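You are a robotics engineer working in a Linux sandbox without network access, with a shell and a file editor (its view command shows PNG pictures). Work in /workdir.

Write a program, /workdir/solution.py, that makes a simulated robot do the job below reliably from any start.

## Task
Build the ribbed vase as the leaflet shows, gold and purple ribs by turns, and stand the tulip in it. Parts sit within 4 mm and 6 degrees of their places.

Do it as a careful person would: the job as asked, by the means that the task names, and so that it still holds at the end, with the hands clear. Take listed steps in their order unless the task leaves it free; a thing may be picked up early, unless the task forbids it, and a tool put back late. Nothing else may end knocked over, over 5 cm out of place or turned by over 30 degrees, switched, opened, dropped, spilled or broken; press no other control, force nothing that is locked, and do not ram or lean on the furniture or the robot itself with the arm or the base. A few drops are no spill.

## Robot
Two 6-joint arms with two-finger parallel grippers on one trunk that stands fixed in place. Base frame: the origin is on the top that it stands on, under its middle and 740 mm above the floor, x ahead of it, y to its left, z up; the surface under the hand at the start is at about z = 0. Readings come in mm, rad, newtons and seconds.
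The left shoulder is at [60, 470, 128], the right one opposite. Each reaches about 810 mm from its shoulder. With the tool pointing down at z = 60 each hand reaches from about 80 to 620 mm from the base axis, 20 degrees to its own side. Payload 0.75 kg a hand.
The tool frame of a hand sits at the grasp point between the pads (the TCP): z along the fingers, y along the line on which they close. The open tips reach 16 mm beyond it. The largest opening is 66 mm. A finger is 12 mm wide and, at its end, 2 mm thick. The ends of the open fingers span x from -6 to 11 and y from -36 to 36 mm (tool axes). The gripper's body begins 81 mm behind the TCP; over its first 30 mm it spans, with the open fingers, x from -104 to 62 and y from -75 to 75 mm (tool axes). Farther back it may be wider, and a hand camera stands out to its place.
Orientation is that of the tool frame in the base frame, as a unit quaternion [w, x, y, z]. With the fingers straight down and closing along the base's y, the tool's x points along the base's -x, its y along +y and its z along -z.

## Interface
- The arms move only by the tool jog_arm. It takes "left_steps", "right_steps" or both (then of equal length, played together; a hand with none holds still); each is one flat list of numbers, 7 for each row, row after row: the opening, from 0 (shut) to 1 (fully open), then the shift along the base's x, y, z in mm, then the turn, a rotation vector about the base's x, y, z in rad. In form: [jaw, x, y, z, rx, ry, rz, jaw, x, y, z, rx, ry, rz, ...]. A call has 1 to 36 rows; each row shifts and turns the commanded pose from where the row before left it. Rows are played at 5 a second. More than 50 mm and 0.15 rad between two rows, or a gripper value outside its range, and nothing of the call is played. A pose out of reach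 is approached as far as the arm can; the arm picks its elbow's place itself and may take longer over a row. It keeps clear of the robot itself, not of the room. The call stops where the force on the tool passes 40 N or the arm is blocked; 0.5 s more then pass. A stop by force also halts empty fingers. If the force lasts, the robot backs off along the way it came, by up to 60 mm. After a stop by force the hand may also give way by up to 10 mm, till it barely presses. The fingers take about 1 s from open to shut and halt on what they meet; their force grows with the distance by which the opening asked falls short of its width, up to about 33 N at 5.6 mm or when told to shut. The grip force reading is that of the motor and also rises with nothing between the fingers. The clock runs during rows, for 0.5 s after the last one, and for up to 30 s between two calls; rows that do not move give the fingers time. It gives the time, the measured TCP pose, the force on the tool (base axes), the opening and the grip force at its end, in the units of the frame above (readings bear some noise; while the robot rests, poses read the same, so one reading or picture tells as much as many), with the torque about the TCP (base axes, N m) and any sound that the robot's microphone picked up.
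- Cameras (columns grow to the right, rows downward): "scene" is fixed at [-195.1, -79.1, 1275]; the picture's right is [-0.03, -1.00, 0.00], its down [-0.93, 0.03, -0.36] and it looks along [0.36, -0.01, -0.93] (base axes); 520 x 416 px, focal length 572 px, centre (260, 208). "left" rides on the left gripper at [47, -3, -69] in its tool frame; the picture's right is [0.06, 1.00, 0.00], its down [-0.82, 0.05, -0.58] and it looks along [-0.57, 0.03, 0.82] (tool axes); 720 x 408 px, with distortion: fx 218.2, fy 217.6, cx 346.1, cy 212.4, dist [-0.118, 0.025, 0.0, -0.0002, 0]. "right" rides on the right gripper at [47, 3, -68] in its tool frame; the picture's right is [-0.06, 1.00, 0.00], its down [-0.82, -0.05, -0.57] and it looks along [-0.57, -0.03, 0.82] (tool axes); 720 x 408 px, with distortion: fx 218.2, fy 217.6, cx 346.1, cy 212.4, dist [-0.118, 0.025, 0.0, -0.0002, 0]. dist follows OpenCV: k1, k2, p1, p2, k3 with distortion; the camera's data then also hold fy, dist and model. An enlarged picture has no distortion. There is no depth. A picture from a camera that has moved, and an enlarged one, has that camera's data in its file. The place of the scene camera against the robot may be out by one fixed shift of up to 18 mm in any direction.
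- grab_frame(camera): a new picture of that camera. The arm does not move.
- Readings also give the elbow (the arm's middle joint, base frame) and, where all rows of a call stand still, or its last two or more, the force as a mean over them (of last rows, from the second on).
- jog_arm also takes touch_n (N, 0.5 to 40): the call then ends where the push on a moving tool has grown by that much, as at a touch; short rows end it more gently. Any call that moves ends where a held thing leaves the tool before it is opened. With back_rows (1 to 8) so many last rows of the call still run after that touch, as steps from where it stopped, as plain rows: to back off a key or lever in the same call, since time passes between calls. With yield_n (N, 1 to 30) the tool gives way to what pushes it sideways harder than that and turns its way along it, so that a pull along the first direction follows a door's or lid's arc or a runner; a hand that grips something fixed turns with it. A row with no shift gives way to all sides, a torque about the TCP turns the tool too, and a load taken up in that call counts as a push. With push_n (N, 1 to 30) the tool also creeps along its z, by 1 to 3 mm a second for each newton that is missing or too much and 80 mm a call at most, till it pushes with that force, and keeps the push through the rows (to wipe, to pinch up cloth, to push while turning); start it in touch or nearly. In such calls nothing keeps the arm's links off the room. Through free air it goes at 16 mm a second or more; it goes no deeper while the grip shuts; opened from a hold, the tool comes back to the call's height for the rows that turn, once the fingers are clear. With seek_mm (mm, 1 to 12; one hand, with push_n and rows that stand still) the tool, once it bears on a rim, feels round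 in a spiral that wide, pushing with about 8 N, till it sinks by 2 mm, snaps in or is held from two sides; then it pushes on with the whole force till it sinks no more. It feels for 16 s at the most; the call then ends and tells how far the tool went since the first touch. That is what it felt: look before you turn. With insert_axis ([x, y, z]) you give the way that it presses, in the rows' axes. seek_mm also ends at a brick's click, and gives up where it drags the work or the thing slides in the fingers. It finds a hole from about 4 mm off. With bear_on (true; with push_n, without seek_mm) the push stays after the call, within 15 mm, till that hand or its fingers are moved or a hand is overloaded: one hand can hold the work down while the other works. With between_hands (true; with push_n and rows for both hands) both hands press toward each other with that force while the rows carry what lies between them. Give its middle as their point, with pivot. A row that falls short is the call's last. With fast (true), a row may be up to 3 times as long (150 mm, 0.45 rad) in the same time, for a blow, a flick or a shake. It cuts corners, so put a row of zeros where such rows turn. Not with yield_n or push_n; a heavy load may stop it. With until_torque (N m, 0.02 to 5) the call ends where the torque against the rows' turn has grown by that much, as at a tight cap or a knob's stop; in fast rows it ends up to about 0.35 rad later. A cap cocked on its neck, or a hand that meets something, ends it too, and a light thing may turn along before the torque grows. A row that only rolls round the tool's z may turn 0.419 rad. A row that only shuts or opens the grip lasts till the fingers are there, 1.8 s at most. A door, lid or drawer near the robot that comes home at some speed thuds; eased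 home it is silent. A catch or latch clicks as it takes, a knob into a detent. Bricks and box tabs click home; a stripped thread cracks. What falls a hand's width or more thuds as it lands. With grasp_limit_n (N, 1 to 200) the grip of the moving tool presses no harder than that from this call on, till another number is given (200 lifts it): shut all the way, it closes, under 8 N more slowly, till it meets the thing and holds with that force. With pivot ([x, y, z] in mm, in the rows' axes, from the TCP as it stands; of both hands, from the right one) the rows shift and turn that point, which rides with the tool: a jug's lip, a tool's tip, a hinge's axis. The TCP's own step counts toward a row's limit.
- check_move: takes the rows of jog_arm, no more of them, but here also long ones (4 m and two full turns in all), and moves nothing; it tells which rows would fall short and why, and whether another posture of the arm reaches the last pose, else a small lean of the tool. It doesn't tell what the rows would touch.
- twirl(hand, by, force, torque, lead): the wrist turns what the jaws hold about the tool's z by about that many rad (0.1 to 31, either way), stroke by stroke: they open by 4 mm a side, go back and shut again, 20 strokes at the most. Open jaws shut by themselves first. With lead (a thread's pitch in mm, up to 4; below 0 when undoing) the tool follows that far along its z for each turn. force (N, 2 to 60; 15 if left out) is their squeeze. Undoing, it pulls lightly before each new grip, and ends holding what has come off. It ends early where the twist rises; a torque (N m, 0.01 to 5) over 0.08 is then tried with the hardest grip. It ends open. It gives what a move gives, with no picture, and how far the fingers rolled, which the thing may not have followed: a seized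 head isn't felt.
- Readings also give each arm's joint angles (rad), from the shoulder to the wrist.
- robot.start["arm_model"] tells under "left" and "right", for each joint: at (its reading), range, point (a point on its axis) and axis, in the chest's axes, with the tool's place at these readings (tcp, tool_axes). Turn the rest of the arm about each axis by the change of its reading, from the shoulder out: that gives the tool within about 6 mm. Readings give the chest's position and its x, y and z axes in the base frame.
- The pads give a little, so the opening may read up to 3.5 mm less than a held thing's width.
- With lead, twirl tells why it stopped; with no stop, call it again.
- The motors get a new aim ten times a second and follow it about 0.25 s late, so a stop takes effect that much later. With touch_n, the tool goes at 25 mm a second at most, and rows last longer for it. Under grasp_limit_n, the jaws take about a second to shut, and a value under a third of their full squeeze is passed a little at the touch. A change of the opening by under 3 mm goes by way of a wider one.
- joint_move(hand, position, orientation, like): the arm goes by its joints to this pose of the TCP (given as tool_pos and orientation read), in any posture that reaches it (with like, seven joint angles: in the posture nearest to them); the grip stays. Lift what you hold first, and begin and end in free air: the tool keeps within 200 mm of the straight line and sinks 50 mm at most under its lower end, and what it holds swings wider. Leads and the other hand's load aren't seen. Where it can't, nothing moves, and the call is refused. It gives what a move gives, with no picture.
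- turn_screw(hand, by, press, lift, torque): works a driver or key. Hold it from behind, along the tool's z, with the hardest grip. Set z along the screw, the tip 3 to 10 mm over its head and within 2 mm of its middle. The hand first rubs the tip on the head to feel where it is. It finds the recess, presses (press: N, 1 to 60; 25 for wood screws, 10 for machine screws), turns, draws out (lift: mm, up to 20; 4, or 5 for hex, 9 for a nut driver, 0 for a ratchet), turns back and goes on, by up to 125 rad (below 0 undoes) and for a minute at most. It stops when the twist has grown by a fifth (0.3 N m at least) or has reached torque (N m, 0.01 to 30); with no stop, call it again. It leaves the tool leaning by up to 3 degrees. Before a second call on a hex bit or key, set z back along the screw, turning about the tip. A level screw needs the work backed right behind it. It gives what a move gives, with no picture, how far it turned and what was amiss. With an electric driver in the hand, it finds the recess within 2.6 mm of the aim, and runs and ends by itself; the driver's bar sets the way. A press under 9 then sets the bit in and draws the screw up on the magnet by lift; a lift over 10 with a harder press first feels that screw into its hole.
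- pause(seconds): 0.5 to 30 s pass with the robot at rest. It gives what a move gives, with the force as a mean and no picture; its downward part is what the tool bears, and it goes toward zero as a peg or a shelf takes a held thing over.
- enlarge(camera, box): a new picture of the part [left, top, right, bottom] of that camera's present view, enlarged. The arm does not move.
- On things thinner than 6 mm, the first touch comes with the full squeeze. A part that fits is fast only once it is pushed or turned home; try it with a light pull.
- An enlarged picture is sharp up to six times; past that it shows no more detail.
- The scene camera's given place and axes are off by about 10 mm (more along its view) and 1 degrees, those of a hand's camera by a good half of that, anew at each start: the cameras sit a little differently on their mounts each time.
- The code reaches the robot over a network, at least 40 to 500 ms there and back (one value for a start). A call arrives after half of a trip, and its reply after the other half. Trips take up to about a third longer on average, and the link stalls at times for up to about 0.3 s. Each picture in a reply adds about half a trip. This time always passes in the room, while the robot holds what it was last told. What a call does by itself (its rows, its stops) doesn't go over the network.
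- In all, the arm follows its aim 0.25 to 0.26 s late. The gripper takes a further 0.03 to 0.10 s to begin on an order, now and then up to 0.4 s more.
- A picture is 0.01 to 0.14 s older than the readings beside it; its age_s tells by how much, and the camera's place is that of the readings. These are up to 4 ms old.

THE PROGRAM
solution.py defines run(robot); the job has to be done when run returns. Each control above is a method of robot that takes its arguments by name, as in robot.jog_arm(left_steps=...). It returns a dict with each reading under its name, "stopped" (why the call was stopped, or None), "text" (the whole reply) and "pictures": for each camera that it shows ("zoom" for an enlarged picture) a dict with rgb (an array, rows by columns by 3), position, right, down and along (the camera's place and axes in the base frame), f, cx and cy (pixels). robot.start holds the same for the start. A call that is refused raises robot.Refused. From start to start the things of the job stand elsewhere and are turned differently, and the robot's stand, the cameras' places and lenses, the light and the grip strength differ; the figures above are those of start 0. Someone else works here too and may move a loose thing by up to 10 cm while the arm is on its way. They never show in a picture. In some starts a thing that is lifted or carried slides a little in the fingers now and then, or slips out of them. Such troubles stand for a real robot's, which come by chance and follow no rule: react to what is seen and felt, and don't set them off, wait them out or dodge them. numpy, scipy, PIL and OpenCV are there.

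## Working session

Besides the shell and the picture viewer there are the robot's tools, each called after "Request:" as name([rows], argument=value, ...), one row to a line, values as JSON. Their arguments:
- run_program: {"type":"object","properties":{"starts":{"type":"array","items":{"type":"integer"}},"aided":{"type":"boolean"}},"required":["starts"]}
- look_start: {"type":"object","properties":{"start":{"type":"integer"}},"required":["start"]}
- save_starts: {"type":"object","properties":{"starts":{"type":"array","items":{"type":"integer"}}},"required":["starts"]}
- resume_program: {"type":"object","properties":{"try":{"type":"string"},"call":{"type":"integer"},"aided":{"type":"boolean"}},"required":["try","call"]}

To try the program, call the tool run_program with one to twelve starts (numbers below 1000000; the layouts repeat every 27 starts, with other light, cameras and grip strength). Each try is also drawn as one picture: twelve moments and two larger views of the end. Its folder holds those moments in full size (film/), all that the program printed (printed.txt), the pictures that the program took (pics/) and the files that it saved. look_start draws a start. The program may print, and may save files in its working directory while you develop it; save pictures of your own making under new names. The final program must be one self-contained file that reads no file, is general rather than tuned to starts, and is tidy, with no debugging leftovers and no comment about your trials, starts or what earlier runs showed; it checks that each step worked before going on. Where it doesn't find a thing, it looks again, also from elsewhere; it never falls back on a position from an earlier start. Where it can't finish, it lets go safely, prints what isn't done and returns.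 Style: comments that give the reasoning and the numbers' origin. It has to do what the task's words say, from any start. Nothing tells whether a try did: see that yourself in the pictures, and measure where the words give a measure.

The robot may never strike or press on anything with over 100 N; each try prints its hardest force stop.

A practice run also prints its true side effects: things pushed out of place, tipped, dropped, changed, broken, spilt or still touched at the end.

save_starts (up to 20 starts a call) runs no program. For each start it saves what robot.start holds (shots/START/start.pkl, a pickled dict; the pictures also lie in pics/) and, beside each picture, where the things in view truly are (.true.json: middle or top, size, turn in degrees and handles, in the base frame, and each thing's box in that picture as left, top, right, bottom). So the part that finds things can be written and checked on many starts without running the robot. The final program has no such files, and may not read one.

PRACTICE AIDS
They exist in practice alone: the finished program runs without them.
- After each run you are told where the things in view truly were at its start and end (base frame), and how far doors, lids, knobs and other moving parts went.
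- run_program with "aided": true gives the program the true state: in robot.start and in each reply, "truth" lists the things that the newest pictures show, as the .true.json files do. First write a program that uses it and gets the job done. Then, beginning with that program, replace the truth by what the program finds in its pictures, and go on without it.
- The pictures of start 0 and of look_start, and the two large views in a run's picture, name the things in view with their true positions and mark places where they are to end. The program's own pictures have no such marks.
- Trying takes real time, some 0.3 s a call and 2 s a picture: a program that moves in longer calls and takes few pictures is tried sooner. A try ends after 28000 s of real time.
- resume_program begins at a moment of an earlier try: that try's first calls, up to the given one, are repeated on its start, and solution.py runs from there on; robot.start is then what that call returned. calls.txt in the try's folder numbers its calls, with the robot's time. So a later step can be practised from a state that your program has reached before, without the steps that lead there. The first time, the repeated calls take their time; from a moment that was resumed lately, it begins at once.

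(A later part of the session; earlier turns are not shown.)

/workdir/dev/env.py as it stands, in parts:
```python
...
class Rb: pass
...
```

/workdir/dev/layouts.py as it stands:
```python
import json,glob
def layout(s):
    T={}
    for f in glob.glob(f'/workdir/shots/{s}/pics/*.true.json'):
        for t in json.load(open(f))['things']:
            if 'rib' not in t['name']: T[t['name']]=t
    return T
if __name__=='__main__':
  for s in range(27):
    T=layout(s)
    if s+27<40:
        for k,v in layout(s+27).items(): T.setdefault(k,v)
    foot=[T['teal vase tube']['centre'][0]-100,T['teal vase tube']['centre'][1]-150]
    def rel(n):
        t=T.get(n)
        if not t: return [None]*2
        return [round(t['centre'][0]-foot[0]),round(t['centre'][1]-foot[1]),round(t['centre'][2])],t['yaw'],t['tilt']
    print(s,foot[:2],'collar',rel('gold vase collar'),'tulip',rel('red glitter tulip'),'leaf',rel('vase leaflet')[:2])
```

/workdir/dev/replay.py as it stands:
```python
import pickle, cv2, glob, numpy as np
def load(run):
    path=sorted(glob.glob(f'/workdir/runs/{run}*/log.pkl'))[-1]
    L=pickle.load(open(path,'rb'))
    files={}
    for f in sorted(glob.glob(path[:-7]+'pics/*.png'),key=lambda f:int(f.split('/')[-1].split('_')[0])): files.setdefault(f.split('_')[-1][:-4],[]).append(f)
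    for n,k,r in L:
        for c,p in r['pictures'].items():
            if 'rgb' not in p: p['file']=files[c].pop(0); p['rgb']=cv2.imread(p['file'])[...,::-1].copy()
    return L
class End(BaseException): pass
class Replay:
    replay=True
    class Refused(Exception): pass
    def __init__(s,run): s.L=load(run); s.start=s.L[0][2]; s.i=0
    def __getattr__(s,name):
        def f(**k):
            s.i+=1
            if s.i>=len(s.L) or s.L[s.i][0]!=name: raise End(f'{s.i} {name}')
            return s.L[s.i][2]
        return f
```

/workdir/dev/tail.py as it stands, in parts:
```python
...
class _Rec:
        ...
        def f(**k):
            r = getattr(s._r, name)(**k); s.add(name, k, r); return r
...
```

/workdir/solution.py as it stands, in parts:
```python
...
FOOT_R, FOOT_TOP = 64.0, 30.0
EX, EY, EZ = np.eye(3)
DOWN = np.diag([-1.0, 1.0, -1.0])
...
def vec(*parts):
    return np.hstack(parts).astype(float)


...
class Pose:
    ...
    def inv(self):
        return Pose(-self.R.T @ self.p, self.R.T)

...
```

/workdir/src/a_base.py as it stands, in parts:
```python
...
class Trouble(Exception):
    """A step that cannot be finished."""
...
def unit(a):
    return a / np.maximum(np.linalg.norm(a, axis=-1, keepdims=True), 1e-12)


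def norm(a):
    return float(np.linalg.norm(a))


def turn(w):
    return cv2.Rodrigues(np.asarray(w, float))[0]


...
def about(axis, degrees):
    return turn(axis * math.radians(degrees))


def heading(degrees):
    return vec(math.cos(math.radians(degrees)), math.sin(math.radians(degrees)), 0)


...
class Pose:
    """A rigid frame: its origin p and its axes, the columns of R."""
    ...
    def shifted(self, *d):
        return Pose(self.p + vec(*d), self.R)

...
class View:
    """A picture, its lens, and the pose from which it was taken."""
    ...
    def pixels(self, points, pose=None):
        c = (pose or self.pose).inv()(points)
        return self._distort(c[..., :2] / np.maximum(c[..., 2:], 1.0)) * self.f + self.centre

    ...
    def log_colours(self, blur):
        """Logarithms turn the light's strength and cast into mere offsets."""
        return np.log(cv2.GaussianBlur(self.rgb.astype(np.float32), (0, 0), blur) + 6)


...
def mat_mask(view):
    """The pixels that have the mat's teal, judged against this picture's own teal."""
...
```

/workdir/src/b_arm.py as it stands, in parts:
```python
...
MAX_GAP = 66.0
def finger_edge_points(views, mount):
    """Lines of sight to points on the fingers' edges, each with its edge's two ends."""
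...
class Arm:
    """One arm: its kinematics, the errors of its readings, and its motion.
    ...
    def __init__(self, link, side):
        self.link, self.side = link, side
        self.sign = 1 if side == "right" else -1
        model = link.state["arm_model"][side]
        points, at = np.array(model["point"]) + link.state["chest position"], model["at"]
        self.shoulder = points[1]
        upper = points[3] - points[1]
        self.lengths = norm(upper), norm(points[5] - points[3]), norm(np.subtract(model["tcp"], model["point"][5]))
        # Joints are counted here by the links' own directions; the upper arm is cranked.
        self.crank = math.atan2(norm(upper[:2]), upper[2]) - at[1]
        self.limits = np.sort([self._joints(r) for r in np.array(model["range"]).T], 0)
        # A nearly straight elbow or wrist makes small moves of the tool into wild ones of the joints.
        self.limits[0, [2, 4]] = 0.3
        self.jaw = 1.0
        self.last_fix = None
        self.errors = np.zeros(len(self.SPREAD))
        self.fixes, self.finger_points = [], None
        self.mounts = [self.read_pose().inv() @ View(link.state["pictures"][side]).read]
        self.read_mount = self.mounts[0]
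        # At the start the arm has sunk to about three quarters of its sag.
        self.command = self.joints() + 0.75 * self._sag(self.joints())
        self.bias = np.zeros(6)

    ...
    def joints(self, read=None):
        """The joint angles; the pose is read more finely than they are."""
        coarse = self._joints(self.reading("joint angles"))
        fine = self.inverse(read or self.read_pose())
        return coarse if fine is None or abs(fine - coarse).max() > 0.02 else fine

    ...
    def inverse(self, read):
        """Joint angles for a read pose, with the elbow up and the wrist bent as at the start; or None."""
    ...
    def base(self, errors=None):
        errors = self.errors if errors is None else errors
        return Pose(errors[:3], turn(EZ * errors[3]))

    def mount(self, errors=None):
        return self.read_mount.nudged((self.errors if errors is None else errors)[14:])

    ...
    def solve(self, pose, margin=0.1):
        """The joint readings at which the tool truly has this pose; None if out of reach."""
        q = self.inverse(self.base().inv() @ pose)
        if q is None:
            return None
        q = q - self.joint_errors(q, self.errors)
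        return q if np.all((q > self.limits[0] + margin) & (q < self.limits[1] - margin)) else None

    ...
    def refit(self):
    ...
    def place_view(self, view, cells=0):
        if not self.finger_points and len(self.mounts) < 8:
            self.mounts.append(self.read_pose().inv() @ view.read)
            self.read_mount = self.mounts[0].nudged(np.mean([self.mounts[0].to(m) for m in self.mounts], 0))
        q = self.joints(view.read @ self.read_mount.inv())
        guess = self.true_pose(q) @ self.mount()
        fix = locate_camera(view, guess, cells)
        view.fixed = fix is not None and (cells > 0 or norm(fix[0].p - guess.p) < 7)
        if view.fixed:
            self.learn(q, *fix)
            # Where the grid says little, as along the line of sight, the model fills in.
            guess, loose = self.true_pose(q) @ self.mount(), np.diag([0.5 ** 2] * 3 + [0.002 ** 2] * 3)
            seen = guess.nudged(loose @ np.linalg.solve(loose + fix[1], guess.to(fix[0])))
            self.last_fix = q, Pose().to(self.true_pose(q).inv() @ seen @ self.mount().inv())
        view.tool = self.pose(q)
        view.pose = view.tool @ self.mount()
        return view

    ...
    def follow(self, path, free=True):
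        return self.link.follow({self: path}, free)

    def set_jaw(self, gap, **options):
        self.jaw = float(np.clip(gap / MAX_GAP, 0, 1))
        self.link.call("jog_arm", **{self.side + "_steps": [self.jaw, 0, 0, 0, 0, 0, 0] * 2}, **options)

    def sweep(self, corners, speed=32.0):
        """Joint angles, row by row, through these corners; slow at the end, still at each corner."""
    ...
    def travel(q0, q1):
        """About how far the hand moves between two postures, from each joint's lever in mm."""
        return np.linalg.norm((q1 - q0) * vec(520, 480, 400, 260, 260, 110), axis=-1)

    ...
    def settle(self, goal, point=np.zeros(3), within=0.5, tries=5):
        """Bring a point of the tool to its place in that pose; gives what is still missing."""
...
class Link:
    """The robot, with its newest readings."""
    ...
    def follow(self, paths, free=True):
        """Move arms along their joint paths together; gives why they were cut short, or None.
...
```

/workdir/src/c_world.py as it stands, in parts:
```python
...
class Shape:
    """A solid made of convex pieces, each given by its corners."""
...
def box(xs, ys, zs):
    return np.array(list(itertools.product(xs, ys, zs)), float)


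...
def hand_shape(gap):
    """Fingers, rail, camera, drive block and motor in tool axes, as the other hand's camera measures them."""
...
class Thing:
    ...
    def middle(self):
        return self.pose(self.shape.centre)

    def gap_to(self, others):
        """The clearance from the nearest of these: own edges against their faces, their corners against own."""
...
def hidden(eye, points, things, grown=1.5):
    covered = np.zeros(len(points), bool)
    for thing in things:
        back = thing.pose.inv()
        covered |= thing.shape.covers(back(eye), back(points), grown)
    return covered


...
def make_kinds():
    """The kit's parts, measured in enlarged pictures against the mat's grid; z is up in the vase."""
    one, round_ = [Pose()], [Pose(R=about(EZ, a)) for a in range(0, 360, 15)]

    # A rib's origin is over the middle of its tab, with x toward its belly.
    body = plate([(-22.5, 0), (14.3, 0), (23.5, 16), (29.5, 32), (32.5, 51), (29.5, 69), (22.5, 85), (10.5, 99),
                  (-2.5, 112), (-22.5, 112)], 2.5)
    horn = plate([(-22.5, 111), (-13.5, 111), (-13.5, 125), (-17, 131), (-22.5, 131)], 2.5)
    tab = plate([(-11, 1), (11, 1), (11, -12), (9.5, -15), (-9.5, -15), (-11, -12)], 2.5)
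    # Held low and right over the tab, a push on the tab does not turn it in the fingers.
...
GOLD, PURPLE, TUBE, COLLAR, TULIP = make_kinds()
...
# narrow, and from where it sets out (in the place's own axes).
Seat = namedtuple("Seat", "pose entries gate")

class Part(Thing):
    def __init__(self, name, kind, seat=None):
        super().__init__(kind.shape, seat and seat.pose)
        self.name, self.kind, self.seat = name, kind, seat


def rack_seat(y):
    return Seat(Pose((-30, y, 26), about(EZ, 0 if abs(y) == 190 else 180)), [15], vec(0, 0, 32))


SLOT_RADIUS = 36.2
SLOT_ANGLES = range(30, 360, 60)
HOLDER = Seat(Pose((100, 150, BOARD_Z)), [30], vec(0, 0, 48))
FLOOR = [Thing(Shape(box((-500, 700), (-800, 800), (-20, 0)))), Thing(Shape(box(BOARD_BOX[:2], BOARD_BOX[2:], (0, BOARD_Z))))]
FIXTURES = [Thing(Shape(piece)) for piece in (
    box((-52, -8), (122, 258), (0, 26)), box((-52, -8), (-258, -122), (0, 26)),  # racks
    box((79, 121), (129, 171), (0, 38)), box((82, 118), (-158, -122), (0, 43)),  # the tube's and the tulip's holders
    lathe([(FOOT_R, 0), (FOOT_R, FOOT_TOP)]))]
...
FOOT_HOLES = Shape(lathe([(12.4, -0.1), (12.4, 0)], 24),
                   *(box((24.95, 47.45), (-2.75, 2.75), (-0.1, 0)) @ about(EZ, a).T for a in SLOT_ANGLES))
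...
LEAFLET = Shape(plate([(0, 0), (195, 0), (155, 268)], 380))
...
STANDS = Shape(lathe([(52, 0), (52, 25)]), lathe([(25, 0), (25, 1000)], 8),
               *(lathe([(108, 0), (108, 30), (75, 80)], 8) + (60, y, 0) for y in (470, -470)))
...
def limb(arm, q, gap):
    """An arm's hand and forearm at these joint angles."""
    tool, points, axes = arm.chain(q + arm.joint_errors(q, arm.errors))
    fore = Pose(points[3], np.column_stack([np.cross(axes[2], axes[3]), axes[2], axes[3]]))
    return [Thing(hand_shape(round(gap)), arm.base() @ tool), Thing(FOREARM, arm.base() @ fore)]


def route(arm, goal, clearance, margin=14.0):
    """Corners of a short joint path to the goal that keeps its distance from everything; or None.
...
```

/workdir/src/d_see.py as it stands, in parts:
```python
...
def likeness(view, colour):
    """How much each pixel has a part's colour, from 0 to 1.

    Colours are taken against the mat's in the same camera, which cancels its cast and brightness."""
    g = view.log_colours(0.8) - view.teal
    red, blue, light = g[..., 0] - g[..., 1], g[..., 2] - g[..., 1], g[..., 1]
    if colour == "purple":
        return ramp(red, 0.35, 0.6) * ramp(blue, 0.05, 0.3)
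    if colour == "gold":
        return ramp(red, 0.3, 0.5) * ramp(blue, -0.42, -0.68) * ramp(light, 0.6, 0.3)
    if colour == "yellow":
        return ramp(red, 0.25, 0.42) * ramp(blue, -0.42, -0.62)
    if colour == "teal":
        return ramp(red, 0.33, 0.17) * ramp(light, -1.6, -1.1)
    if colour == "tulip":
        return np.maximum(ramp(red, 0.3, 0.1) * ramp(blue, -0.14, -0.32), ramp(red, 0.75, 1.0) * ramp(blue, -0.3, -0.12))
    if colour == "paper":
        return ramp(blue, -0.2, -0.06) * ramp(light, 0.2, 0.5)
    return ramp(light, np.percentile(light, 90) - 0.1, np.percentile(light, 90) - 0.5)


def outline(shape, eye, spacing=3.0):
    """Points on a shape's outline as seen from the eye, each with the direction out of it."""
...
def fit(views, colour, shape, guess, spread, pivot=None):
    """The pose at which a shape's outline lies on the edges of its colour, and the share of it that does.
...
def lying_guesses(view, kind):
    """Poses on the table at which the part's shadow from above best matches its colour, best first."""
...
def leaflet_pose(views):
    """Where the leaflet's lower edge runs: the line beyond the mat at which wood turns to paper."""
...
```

View /tmp/a.png

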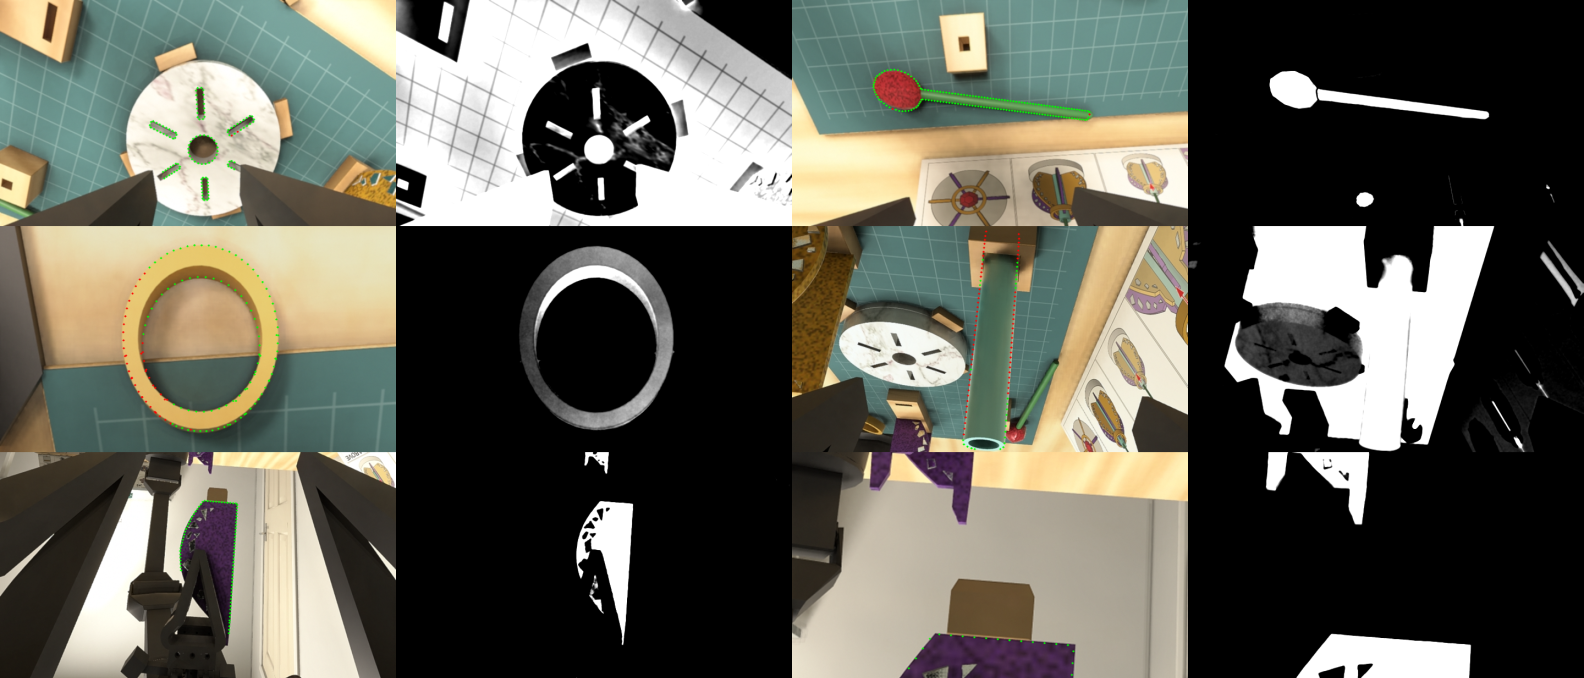

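```bash
cd /workdir; sed -i 's/ramp(red, 0.25, 0.42) \* ramp(blue, -0.42, -0.62)/ramp(red, 0.25, 0.42) * ramp(blue, -0.32, -0.58)/' src/d_see.py
cat > src/e_job.py <<'EOF'


# ----------------------------------------------------------------- the job

def hand_pose(p, yaw=0.0, tilt=0.0, roll=0.0):
    """Fingers down, the camera looking toward `yaw`; tilt swings the tips that way too."""
    return Pose(p, about(EZ, yaw) @ about(EY, -tilt) @ about(EX, roll) @ DOWN)


def backed(tool, by):
    return tool @ Pose((0, 0, -by))


def best_of(candidates, penalty):
    """The (score, item) that is best after its penalty, which is only worked out where it can matter."""
    best = (-math.inf, None)
    for score, item in sorted(candidates, key=lambda c: -c[0]):
        if score <= best[0]:
            break
        best = max(best, (score - penalty(item), item), key=lambda c: c[0])
    return best


def awkwardness(q):
    """Straight elbows and wrists, and joints near their stops, move the tool less finely."""
    return 5 * max(0, 0.7 - q[2]) + 4 * max(0, 0.7 - q[4]) + 0.4 * abs(q[3]) + 2 * max(0, abs(q[5]) - 2.6)


# How a part goes to a seat: the hand and its grasp, how far off the fingers are clear of the
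# part, its spin where it is taken and where it is put, and the height from which it is let go.
Plan = namedtuple("Plan", "score arm grasp clear taken put drop seat")


class Job:
    def __init__(self, robot):
        self.link = Link(robot)
        self.arms = [Arm(self.link, "left"), Arm(self.link, "right")]
        self.foot = Pose((0, 0, FOOT_TOP))
        self.furniture = list(FIXTURES)
        self.holder, self.held, self.grip, self.width = None, None, None, 0.0
        ribs = [Part(f"{kind.colour} rib {n + 1}", kind, rack_seat(side * y))
                for kind, side in ((GOLD, 1), (PURPLE, -1)) for n, y in enumerate((135, 190, 245))]
        self.parts = ribs + [Part("tube", TUBE, HOLDER), Part("collar", COLLAR), Part("tulip", TULIP)]

    # ---- where things are

    def other(self, arm):
        return self.arms[arm is self.arms[0]]

    def limbs(self, arm, q=None, gap=None):
        """An arm's hand, forearm and load."""
        things = limb(arm, arm.joints() if q is None else q, arm.gap() if gap is None else gap)
        return things + ([Thing(self.held.shape, things[0].pose @ self.grip)] if arm is self.holder else [])

    def scenery(self, but=None):
        return self.furniture + [p for p in self.parts if p.pose is not None and p is not but and p is not self.held]

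    def clearance(self, arm):
        """How near the arm and its load come to anything, as a function of its joint angles."""
        things, neighbour = self.scenery() + FLOOR, self.limbs(self.other(arm))
        gap = max(arm.gap(), arm.jaw * MAX_GAP)
        # The other arm is given 20 mm more, as only part of it is modelled.
        return lambda q: min(min(t.gap_to(things), t.gap_to(neighbour) - 20) for t in self.limbs(arm, q, gap))

    def slot(self, angle):
        # From the gate, 18 mm farther out, a rib comes in without passing over its neighbours.
        return Seat(angle, self.foot @ Pose(SLOT_RADIUS * heading(angle), about(EZ, angle)), [15], vec(18, 0, 34))

    def middle_seat(self, part):
        """Heights of the tube, collar and tulip over the foot's top, from the parts' own sizes."""
        z, entries = {"tube": (-16, [147, 16]), "collar": (112, [19]), "tulip": (-16, [158])}[part.name]
        return Seat(part.name, self.foot.shifted(0, 0, z), entries, (max(entries[0], 142 - z) + 16) * EZ)

    # ---- moving

    def check(self, stopped):
        """Turn a lost load or a cut-short move into a Trouble."""
        if self.held and self.holder.gap() < 0.5 * self.width:
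            part, tool = self.held, self.holder.pose()
            self.holder = self.held = part.pose = part.seat = None
            part.last_seen = tool.p
            raise Trouble(f"the {part.name} slipped out of the fingers")
        if stopped:
            raise Trouble(f"a move was cut short: {stopped}")

    def go(self, arm, goal):
        q = arm.solve(goal, 0.05) if isinstance(goal, Pose) else goal
        corners = None if q is None else route(arm, q, self.clearance(arm))
        if corners is None:
            raise Trouble(f"the {arm.side} arm has no clear way")
        self.check(arm.follow(arm.sweep(corners)))

    def glide(self, arm, goal, speed, free=True):
        self.check(arm.glide(goal, speed, free))

    def park(self, arm):
        """High beside its own stand, the hand is out of the other's way."""
        arm.jaw = 1.0
        q = arm.inverse(hand_pose((230, -arm.sign * 420, 290), arm.sign * 30))
        if arm.travel(arm.joints(), q) > 40:
            self.go(arm, q)

    # ---- looking

    def look(self, arm, thing):
        """An enlarged picture of a thing; the full one before it fixes the camera's place."""
        view = arm.look()
        uv = view.pixels(thing.pose(thing.shape.corners))
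        rim = 22 * view.f[0] / norm(thing.middle() - view.pose.p)
        low = np.clip(uv.min(0) - rim, 0, view.size - 40)
        high = np.clip(uv.max(0) + rim, low + 40, view.size)
        view = arm.look(vec(low, high).astype(int).tolist())
        view.blockers = self.blockers(thing)
        return view

    def blockers(self, thing):
        return self.scenery(thing) + [t for arm in self.arms for t in self.limbs(arm)[:2]]

    def viewpoints(self, arm, thing, heights, dips, taken=()):
        """The best (score, joint angles) from which the arm's camera sees a thing, well apart from those taken.

        `heights` are in degrees over the thing, `dips` how far it lies toward the fingers in the picture."""
        centre, here, eye = thing.middle(), arm.joints(), arm.mount().p
        flat = thing.shape is GOLD.shape
        candidates = []
        for yaw, height, dip, far in itertools.product(range(0, 360, 15), heights, dips, (200, 250, 320)):
            sight = heading(yaw) * math.cos(math.radians(height)) - EZ * math.sin(math.radians(height))
            if any(sight @ unit(centre - view.pose.p) > math.cos(math.radians(35)) for view in taken):
                continue
            tool = hand_pose(centre - far * sight, yaw, 55 - height - dip) @ Pose(-eye)
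            q = arm.solve(tool, 0.15)
            if q is not None:
                side_on = flat * 5 * (1 - min(abs(sight @ thing.pose.R[:, 1]), 0.9))
                candidates.append((-far / 100 - arm.travel(here, q) / 400 - side_on - awkwardness(q) - abs(height - heights[0]) / 20, q))
        clearance = self.clearance(arm)
        things = self.scenery(thing) + self.limbs(self.other(arm))[:2]

        def penalty(q):
            if clearance(q) < 18:
                return math.inf
            hand = limb(arm, q, MAX_GAP)[0]
            camera = hand.pose(eye)
            points = thing.pose(outline(thing.shape, thing.pose.inv()(camera), 6.0)[0])
            return 8 * hidden(camera, points, things + [hand]).mean()

        return best_of(candidates, penalty)

    def views_of(self, thing, arms, heights, dips, count=2):
        """Enlarged pictures of a thing from different sides, by the arm that is best placed."""
        arm, (_, q) = max(((arm, self.viewpoints(arm, thing, heights, dips)) for arm in arms), key=lambda c: c[1][0])
        views, arm.jaw = [], 1.0
        if len(arms) > 1:
            self.park(self.other(arm))
        while q is not None:
            self.go(arm, q)
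            views.append(self.look(arm, thing))
            q = self.viewpoints(arm, thing, heights, dips, views)[1] if len(views) < count else None
        if not views:
            raise Trouble("no camera can be brought into view")
        return views

    def survey(self):
        """Calibrate both arms on the mat's grid, in postures that turn every joint, high over all parts."""
        views = {}
        for arm in self.arms:
            # The foot stands about this far ahead and to the right; the grid search allows for 160 mm either way.
            arm.errors[:2] = -250, 60
            views[arm] = [arm.place_view(View(self.link.state["pictures"][arm.side]), 8)]
        for arm in self.arms:
            if not arm.fixes:
                arm.errors[:4] = self.other(arm).errors[:4]
        for x, y, z, yaw, tilt, roll in ((20, 140, 230, 0, 0, 0), (30, 200, 240, 60, -10, 0), (60, 140, 230, -40, 15, 0),
                                         (40, 150, 215, 95, 0, 0), (20, 200, 215, 10, -20, 15), (40, 180, 215, 30, 20, -15)):
            goals = {arm: arm.solve(hand_pose((x, -arm.sign * y, z), arm.sign * yaw, tilt, arm.sign * roll)) for arm in self.arms}
            self.check(self.link.follow({arm: arm.sweep([q]) for arm, q in goals.items() if q is not None}))
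            for arm in self.arms:
                views[arm].append(arm.look(cells=1 if arm.fixes else 8))
        for arm in self.arms:
            if len(arm.fixes) < 3:
                raise Trouble(f"the {arm.side} camera does not find the mat")
            arm.finger_points = finger_edge_points(views[arm], arm.read_mount)
            arm.refit()
            arm.teal = np.median(np.vstack([v.log_colours(1.0)[mat_mask(v)] for v in views[arm]]), 0)
            for view in views[arm]:
                view.teal = arm.teal
        views = [view for arm in self.arms for view in views[arm] if view.fixed]
        self.furniture += [Thing(STANDS, self.arms[1].base()), Thing(LEAFLET, leaflet_pose(views))]
        for part in self.parts[-2:]:
            self.spot(part, views)

    def spot(self, part, views):
        """Look for a part that lies loose; it gets the pose that the pictures agree with best, if any."""
        best = 0.45
        for view in sorted(views, key=lambda v: -likeness(v, part.kind.colour).sum())[:4]:
            view.blockers = self.scenery(part)
            for guess in lying_guesses(view, part.kind):
                pose, share = fit([view], part.kind.colour, part.kind.face, guess, (5, 5, 2, 4, 4, 4))
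                if share > best:
                    best, part.pose = share, pose
        return best > 0.45

    def find(self, part):
        """Measure a loose part from two sides; if it is not where it was, search the table, nearest first."""
        if part.pose is not None:
            if self.measure(part):
                return
            part.last_seen, part.pose = part.middle(), None
        spots = [vec(x, y, 0) for x in (-130, 0, 130) for y in (-400, -250, -90, 90, 250)]
        for spot in sorted(spots, key=lambda s: norm((s - part.last_seen)[:2])):
            try:
                views = self.views_of(Thing(Shape(box((-60, 60), (-60, 60), (9, 10))), Pose(spot)), self.arms, (70, 55), (-20,), 1)
            except Trouble:
                continue
            if self.spot(part, [views[0].whole]):
                if self.measure(part):
                    return
                part.pose = None
        raise Trouble(f"the {part.name} is nowhere to be seen")

    def measure(self, part):
        views = self.views_of(part, self.arms, (60, 70, 45), (-20,))
        if not self.spot(part, [views[0].whole]):
            return False
        part.pose, share = fit(views, part.kind.colour, part.kind.face, part.pose, (5, 5, 5, 8, 8, 5))
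        return share > 0.45

    def find_foot(self):
        """The foot has a millimetre and two degrees of play between its stops."""
        holes = Thing(FOOT_HOLES, self.foot)
        views = self.views_of(holes, self.arms, (75, 60), (-25,), 1)
        pose, share = fit(views, "holes", FOOT_HOLES, self.foot, (1.5, 1.5, 0.1, 0.1, 0.1, 2))
        if share > 0.4:
            self.foot = pose

    def measure_grip(self):
        """The other hand looks from two sides how the part sits in the fingers."""
        arm, kind = self.holder, self.held.kind
        arm.look()
        tool = arm.pose()
        load = Thing(kind.shape, tool @ self.grip)
        views = self.views_of(load, [self.other(arm)], (15, 30, 5), (0, 15))
        self.park(self.other(arm))
        best = (None, 0.0)
        # It can only have slid along the pads and turned between them.
        for angle in (0, 12, -12, 25, -25, 40, -40):
            guess = tool @ Pose(R=about(EY, angle)) @ self.grip
            best = max(best, fit(views, kind.colour, kind.face, guess, (4, 4, 4, 4, 4, 4), guess.inv()(tool.p)), key=lambda f: f[1])
            if best[1] > 0.7:
                break
        if best[1] < 0.35:
            raise Trouble(f"the {self.held.name} cannot be made out in the fingers")
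        self.grip = tool.inv() @ best[0]

    # ---- planning

    def rate(self, arm, ways, things):
        """The best (score, choice) of some ways, each a choice, its cost and the tool's poses with the fingers' gaps."""
        candidates = []
        for choice, cost, stops in ways:
            qs = list(itertools.takewhile(lambda q: q is not None, (arm.solve(tool) for tool, _ in stops)))
            if len(qs) == len(stops) and abs(np.diff(qs, axis=0)).max() < 1.0:
                candidates.append((-cost - max(map(awkwardness, qs)), (choice, qs, [gap for _, gap in stops])))

        def penalty(way):
            _, qs, gaps = way
            room = 7.0
            for q, gap in zip(qs + [(a + b) / 2 for a, b in zip(qs, qs[1:])], gaps + gaps[1:]):
                hand, fore = limb(arm, q, gap)
                # Fingertips may go nearer to the table than to things that they could push.
                room = min(room, hand.gap_to(things), 4 * hand.gap_to(FLOOR), fore.gap_to(things + FLOOR) - 8)
                if room < 2:
                    return math.inf
            return 1.5 * (7 - room)

        score, way = best_of(candidates, penalty)
        return score, way and way[0]

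    def rate_taking(self, arm, part, pose, seat, grasp, clear):
        lift = pose.R[:, 2] * seat.gate[2] if seat else 40 * EZ
        ways = []
        for spin in part.kind.spins:
            tool = pose @ spin @ grasp.tool
            if tool.R[2, 2] < -0.2:
                ways.append((spin, (not seat) * 5 * (1 + tool.R[2, 2]),
                             [(backed(tool, clear), grasp.opening), (tool, grasp.opening), (tool.shifted(lift), grasp.width)]))
        return self.rate(arm, ways, self.scenery(part))

    def rate_putting(self, arm, part, seat, tool, grasp, clear):
        """`tool` is the tool's pose in the part's frame."""
        ways = []
        for spin, drop in itertools.product(part.kind.spins, part.kind.drops):
            home = seat.pose @ spin @ tool
            end = home.shifted(drop * EZ)
            ways.append(((spin, drop), drop / 8, [(home.shifted(seat.pose.R @ seat.gate), grasp.width), (home.shifted(0, 0, seat.gate[2] - 6), grasp.width),
                                                  (end, grasp.release), (backed(end, clear), grasp.release)]))
        return self.rate(arm, ways, self.scenery(part))

    def plan(self, part, pose, source, seat):
        """The best way to bring a part from a pose (in the source seat, if any) to a seat; or None."""
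        best = None
        for grasp in sorted(part.kind.grasps, key=lambda g: g.cost):
            if best and -grasp.cost <= best.score:
                break
            clear = clear_of(part.shape, grasp)
            for arm in self.arms if clear else ():
                taking, taken = self.rate_taking(arm, part, pose, source, grasp, clear)
                if taken is None or (best and taking - grasp.cost <= best.score):
                    continue
                putting, put = self.rate_putting(arm, part, seat, grasp.tool, grasp, clear)
                if put and (not best or taking + putting - grasp.cost > best.score):
                    best = Plan(taking + putting - grasp.cost, arm, grasp, clear, taken, *put, seat)
        return best

    def choose(self, part, seat):
        """Straight to the seat; or, if no one grasp does that well, first to a free slot where it can be taken anew."""
        best = self.plan(part, part.pose, part.seat, seat)
        score = best.score if best else -math.inf
        if score < -9 and part.shape is GOLD.shape:
            rests = [self.slot(a) for a in (90, 150, 210, 330, 270, 30)] + [rack_seat(s * y) for s in (1, -1) for y in (135, 190, 245)]
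            used = [p.seat.name for p in self.parts if p.seat] + [seat.name]
            for rest in (r for r in rests if r.name not in used):
                first = self.plan(part, part.pose, part.seat, rest)
                second = first and first.score - 3 > score and self.plan(part, rest.pose, rest, seat)
                if second and min(first.score, second.score) - 3 > score:
                    best, score = first, min(first.score, second.score) - 3
                if score > -9:
                    break
        if not best:
            raise Trouble(f"no grasp brings the {part.name} to its place")
        return best

    # ---- handling

    def take(self, part, plan):
        arm, grasp, kind = plan.arm, plan.grasp, part.kind
        self.park(self.other(arm))
        arm.jaw = grasp.opening / MAX_GAP
        self.go(arm, backed(part.pose @ plan.taken @ grasp.tool, plan.clear))
        view = self.look(arm, part)
        if kind is not TUBE:
            spread, pivot = ((0.4, 0.4, 0.4, 3, 1, 1), 0 * EZ) if part.seat else ((2, 2, 0.7, 1, 1, 1.5), None)
            pose, share = fit([view], kind.colour, kind.face, part.pose, spread, pivot)
            if share < 0.35:
                part.seat = None
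                raise Trouble(f"the {part.name} is not where it was")
            part.pose = pose
        tool = part.pose @ plan.taken @ grasp.tool
        self.glide(arm, backed(tool, plan.clear - 8), 5)
        self.glide(arm, backed(tool, 14), 8)
        self.glide(arm, backed(tool, 5), 4)
        self.glide(arm, tool, 3, bool(part.seat))
        if part.seat:
            arm.settle(tool, within=0.8, tries=2)
        missing = norm(arm.pose().p - tool.p)
        if missing < 5:
            arm.set_jaw(0)
        if missing >= 5 or abs(arm.gap() - grasp.width + 0.5) > 2.5 + 0.03 * grasp.width:
            gap = arm.gap()
            arm.set_jaw(grasp.opening)
            self.glide(arm, backed(tool, plan.clear), 8, False)
            part.seat = None
            raise Trouble(f"the fingers missed the {part.name} (gap {gap:.1f} mm)")
        tool = arm.pose()
        self.holder, self.held, self.width = arm, part, grasp.width
        self.grip = tool.inv() @ part.pose @ plan.taken
        lift, part.seat = part.pose.R[:, 2] * part.seat.gate[2] if part.seat else 40 * EZ, None
        self.glide(arm, tool.shifted(lift / 2), 3, False)
        self.glide(arm, tool.shifted(lift), 6, False)

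    def show(self, plan):
        """Hold the part where the other hand can see it: over the vase, or a rib face on, up in the clear."""
        arm, seat = self.holder, plan.seat
        gate = seat.pose.shifted(seat.pose.R @ seat.gate) @ plan.put @ self.grip.inv()
        if self.held.shape is not GOLD.shape:
            return self.go(arm, gate)
        clearance, candidates = self.clearance(arm), []
        for x, y, z, yaw in itertools.product((-40, 30), (110, 170, 230), (190, 150, 110), (0, 30, 150, 180, 210, 330)):
            q = arm.solve(Pose((x, -arm.sign * y, z), about(EZ, yaw)) @ self.grip.inv())
            if q is not None:
                way = arm.travel(arm.joints(), q) / 300
                candidates.append((z / 40 - y / 100 - way - awkwardness(q) - (yaw % 180 > 0), q))
        q = best_of(candidates, lambda q: 0 if clearance(q) > 18 else math.inf)[1]
        if q is None:
            raise Trouble("there is no room to hold the rib up")
        self.go(arm, q)

    def lower(self, plan, offsets):
        """Lower the held part into its seat; True once it is down. After a miss it is back at the gate."""
        arm, seat = self.holder, plan.seat
        home, tip = seat.pose @ plan.put @ self.grip.inv(), self.grip(self.held.kind.tip)
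        gate = home.shifted(seat.pose.R @ seat.gate)

        def where():
            return arm.pose()(tip) - home(tip)

        self.go(arm, gate)
        self.glide(arm, home.shifted(0, 0, seat.gate[2] - 6), 6)
        arm.look()
        for entry in seat.entries:
            for height in np.arange(where()[2] - 20, entry + 12, -20):
                self.glide(arm, home.shifted(0, 0, height), 5)
            for offset in offsets:
                aside = seat.pose.R @ vec(offset, 0)
                if where()[2] > entry + 10:
                    self.glide(arm, home.shifted(aside + (entry + 7) * EZ), 4)
                arm.settle(home.shifted(aside + (entry + 3.5) * EZ), tip, 0.6)
                # The arm gives by 1 mm for 2 N, so a miss pushes with 12 N at most.
                for depth in (3, 6):
                    self.glide(arm, home.shifted(aside + (entry - depth) * EZ), 2, False)
                    if where()[2] < entry - 2.2:
                        break
                if where()[2] < entry - 2.2:
                    break
                self.glide(arm, home.shifted(aside + (entry + 4) * EZ), 3, False)
            else:
                break
        else:
            # Inside, the seat guides the part and the hand goes with it.
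            for _ in range(60):
                now = where()
                if now[2] < plan.drop + 0.5 and plan.drop:
                    return True
                step = 25 if now[2] > 60 else 6
                self.glide(arm, home.shifted(now[:2], max(now[2] - step, plan.drop - 1 if plan.drop else -4)), step / 4, False)
                if now[2] - where()[2] < 0.7:
                    break
            if where()[2] < max(plan.drop + 2, 2.0):
                return True
        self.glide(arm, home.shifted(where()[:2], seat.gate[2] - 6), 4, False)
        self.glide(arm, gate, 6)
        return False

    def let_go(self, plan):
        arm, part = self.holder, self.held
        # With the push taken off first, the hand does not jump as the fingers open.
        self.glide(arm, arm.pose(), 4, False)
        self.holder = self.held = None
        part.pose, part.seat = plan.seat.pose, plan.seat
        arm.set_jaw(plan.grasp.release)
        tool = arm.pose()
        self.glide(arm, backed(tool, 20), 4)
        self.glide(arm, backed(tool, plan.clear), 8)

    def place(self, plan):
        for spread in (0, 1.2, 1.8, 2.5):
            self.show(plan)
            self.measure_grip()
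            ring = [spread * heading(a)[:2] for a in (90, 270, 0, 180)] if spread else [vec(0, 0)]
            if self.lower(plan, [vec(0, 0)] + ring):
                return self.let_go(plan)
            print(f"the {self.held.name} did not go in")
        raise Trouble(f"the {self.held.name} does not go in")

    def put(self, part, seat):
        for _ in range(6):
            try:
                if not part.seat:
                    self.find(part)
                plan = self.choose(part, seat)
                self.take(part, plan)
                self.place(plan)
                if part.seat.name == seat.name:
                    return
            except Trouble as trouble:
                print(trouble)
                if self.held:
                    raise
        raise Trouble(f"the {part.name} is not in its place")

    def build(self):
        self.survey()
        self.find_foot()
        # The leaflet: gold ribs, then purple ones between them, the tube, the collar, the tulip.
        for part, angle in zip(self.parts, (270, 30, 150, 90, 330, 210)):
            self.put(part, self.slot(angle))
        for part in self.parts[6:]:
            self.put(part, self.middle_seat(part))
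        for arm in self.arms:
            self.park(arm)


def clear_of(shape, grasp):
    """How far back from a grasp the fingers are clear of the part; None if the part does not fit the hand there."""
    part = [Thing(shape)]
    if Thing(hand_shape(round(grasp.width) + 4), grasp.tool).gap_to(part) < 1:
        return None
    return next(by for by in range(45, 200, 10) if Thing(hand_shape(0), backed(grasp.tool, by)).gap_to(part) > 8)


def run(robot):
    job = Job(robot)
    try:
        job.build()
    except Trouble as trouble:
        print("not done:", trouble)
EOF
python3 - <<'EOF'
s=open('/workdir/src/c_world.py').read()
s=s.replace('Seat = namedtuple("Seat", "pose entries gate")','Seat = namedtuple("Seat", "name pose entries gate")')
s=s.replace('return Seat(Pose((-30, y, 26)','return Seat(f"rack {y}", Pose((-30, y, 26)').replace('HOLDER = Seat(Pose','HOLDER = Seat("holder", Pose')
s=s.replace("        self.name, self.kind, self.seat = name, kind, seat\n","        self.name, self.kind, self.seat = name, kind, seat\n        self.last_seen = np.zeros(3)\n")
open('/workdir/src/c_world.py','w').write(s)
s=open('/workdir/src/b_arm.py').read()
s=s.replace("        view.tool = self.pose(q)\n","        view.tool, view.teal = self.pose(q), self.teal\n").replace("        self.last_fix = None\n","        self.last_fix = self.teal = None\n")
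open('/workdir/src/b_arm.py','w').write(s)
s=open('/workdir/src/e_job.py').read()
s=s.replace('''        view = arm.look(vec(low, high).astype(int).tolist())
        view.blockers = self.blockers(thing)
        return view''','''        close = arm.look(vec(low, high).astype(int).tolist())
        close.blockers, close.whole = self.blockers(thing), view
        return close''')
open('/workdir/src/e_job.py','w').write(s)
EOF
cat > dev/fake.py <<'EOF'
# kinematic stand-in: checks plans and routes on all layouts
exec(open('/workdir/dev/env.py').read())
from layouts import layout
def make(s):
    rb=Rb(); rb.start=pickle.load(open(f'/workdir/shots/{s}/start.pkl','rb'))
    T=layout(s)
    if s+27<40:
        for k,v in layout(s+27).items(): T.setdefault(k,v)
    F=vec(T['teal vase tube']['centre'])-[100,150,87]; job=Job(rb)
    for a in job.arms:
        a.errors[:2]=-F[:2]; a.q=a.joints(); a.g=66.
        a.joints=lambda read=None,a=a:a.q; a.gap=lambda a=a:a.g
    lf=T.get('vase leaflet',{'centre':F+[295,0,0],'yaw':-90})
    job.furniture+=[Thing(STANDS,job.arms[1].base()),Thing(LEAFLET,Pose((lf['centre'][0]-F[0]-93,0,0),about(EZ,lf['yaw']+90)))]
    c,t=T['gold vase collar'],T['red glitter tulip']
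    p=vec(c['centre'])-F; out=unit(vec(p[0]<-100 and -1 or p[0]>145,-(p[1]<-300),0)+1e-9)
    R=turn(np.cross(EZ,out)*math.radians(c['tilt'])); job.parts[7].pose=Pose(p-R@[0,0,6.5],R)
    R=about(EZ,t['yaw'])@about(EX,t['tilt']); job.parts[8].pose=Pose(vec(t['centre'])-F-R@[0,0,111],R)
    return job,F
def go(job,arm,goal):
    q=arm.solve(goal,0.05) if isinstance(goal,Pose) else goal
    t=time.time(); c=None if q is None else route(arm,q,job.clearance(arm))
    if c is None: raise Trouble('no way '+sys._getframe(1).f_code.co_name)
    job.stat.append((len(c),time.time()-t)); arm.q=q; arm.g=arm.jaw*66 if arm is not job.holder else job.width
def play(job,part,seat,out):
    for k in range(3):
        t=time.time(); p=job.choose(part,seat); a=p.arm; g=p.grasp
        tilt=round(math.degrees(math.acos(-g.tool.R[2,2]))*np.sign(g.tool.R[0,2]+1e-9))
        out.append(f'{a.side[0]}>{p.seat.name}({p.score:.0f} h{g.tool.p[2]:.0f} t{tilt}{" d%d"%p.drop if p.drop else ""})')
        job.tp+=time.time()-t
        job.park(job.other(a)); a.jaw=g.opening/66; tool=part.pose@p.taken@g.tool
        job.go(a,backed(tool,p.clear)); a.q=a.solve(tool.shifted(0,0,part.seat.gate[2] if part.seat else 40))
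        job.holder,job.held,job.grip,job.width=a,part,g.tool.inv(),g.width; a.g=g.width; a.jaw=0
        job.show(p); o=job.other(a); load=Thing(part.shape,a.pose()@job.grip); vs=[]
        for i in range(2):
            sc,q=job.viewpoints(o,load,(15,30,5),(0,15),vs)
            if q is None: out.append('NOVIEW'); break
            if sc<-10: out.append('v%.0f'%sc)
            job.go(o,q); v=Rb(); v.pose=o.pose()@o.mount(); vs.append(v)
        job.park(o); home=p.seat.pose@p.put@g.tool
        job.go(a,home.shifted(p.seat.pose.R@p.seat.gate))
        job.holder=job.held=None; part.pose,part.seat=p.seat.pose,p.seat
        a.q=a.solve(backed(home.shifted(0,0,p.drop),p.clear)); a.g=g.release; a.jaw=a.g/66
        if p.seat.name==seat.name: return
if __name__=='__main__':
  Job.go=go
  for s in map(int,sys.argv[1:]):
    job,F=make(s); job.stat=[]; job.tp=0; out=[]; t=time.time()
    try:
        for part,angle in zip(job.parts,(270,30,150,90,330,210)): play(job,part,job.slot(angle),out)
        for part in job.parts[6:]: play(job,part,job.middle_seat(part),out)
        for a in job.arms: job.park(a)
    except Trouble as e: out.append(str(e))
    print(s,F[:2],' '.join(out),'| legs',max(c for c,_ in job.stat),'t route %.0f plan %.0f all %.0f'%(sum(c for _,c in job.stat),job.tp,time.time()-t),flush=True)
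EOF
export OMP_NUM_THREADS=1 OPENBLAS_NUM_THREADS=1; (python3 dev/fake.py 0 2 5 & python3 dev/fake.py 1 3; wait) 2>&1
```

```text
Traceback (most recent call last):
  File "/workdir/dev/fake.py", line 48, in <module>
    job,F=make(s); job.stat=[]; job.tp=0; out=[]; t=time.time()
          ~~~~^^^
  File "/workdir/dev/fake.py", line 16, in make
    p=vec(c['centre'])-F; out=unit(vec(p[0]<-100 and -1 or p[0]>145,-(p[1]<-300),0)+1e-9)
                                                                    ^^^^^^^^^^^^
TypeError: The numpy boolean negative, the `-` operator, is not supported, use the `~` operator or the logical_not function instead.
Traceback (most recent call last):
  File "/workdir/dev/fake.py", line 48, in <module>
    job,F=make(s); job.stat=[]; job.tp=0; out=[]; t=time.time()
          ~~~~^^^
  File "/workdir/dev/fake.py", line 16, in make
    p=vec(c['centre'])-F; out=unit(vec(p[0]<-100 and -1 or p[0]>145,-(p[1]<-300),0)+1e-9)
                                                                    ^^^^^^^^^^^^
TypeError: The numpy boolean negative, the `-` operator, is not supported, use the `~` operator or the logical_not function instead.
```

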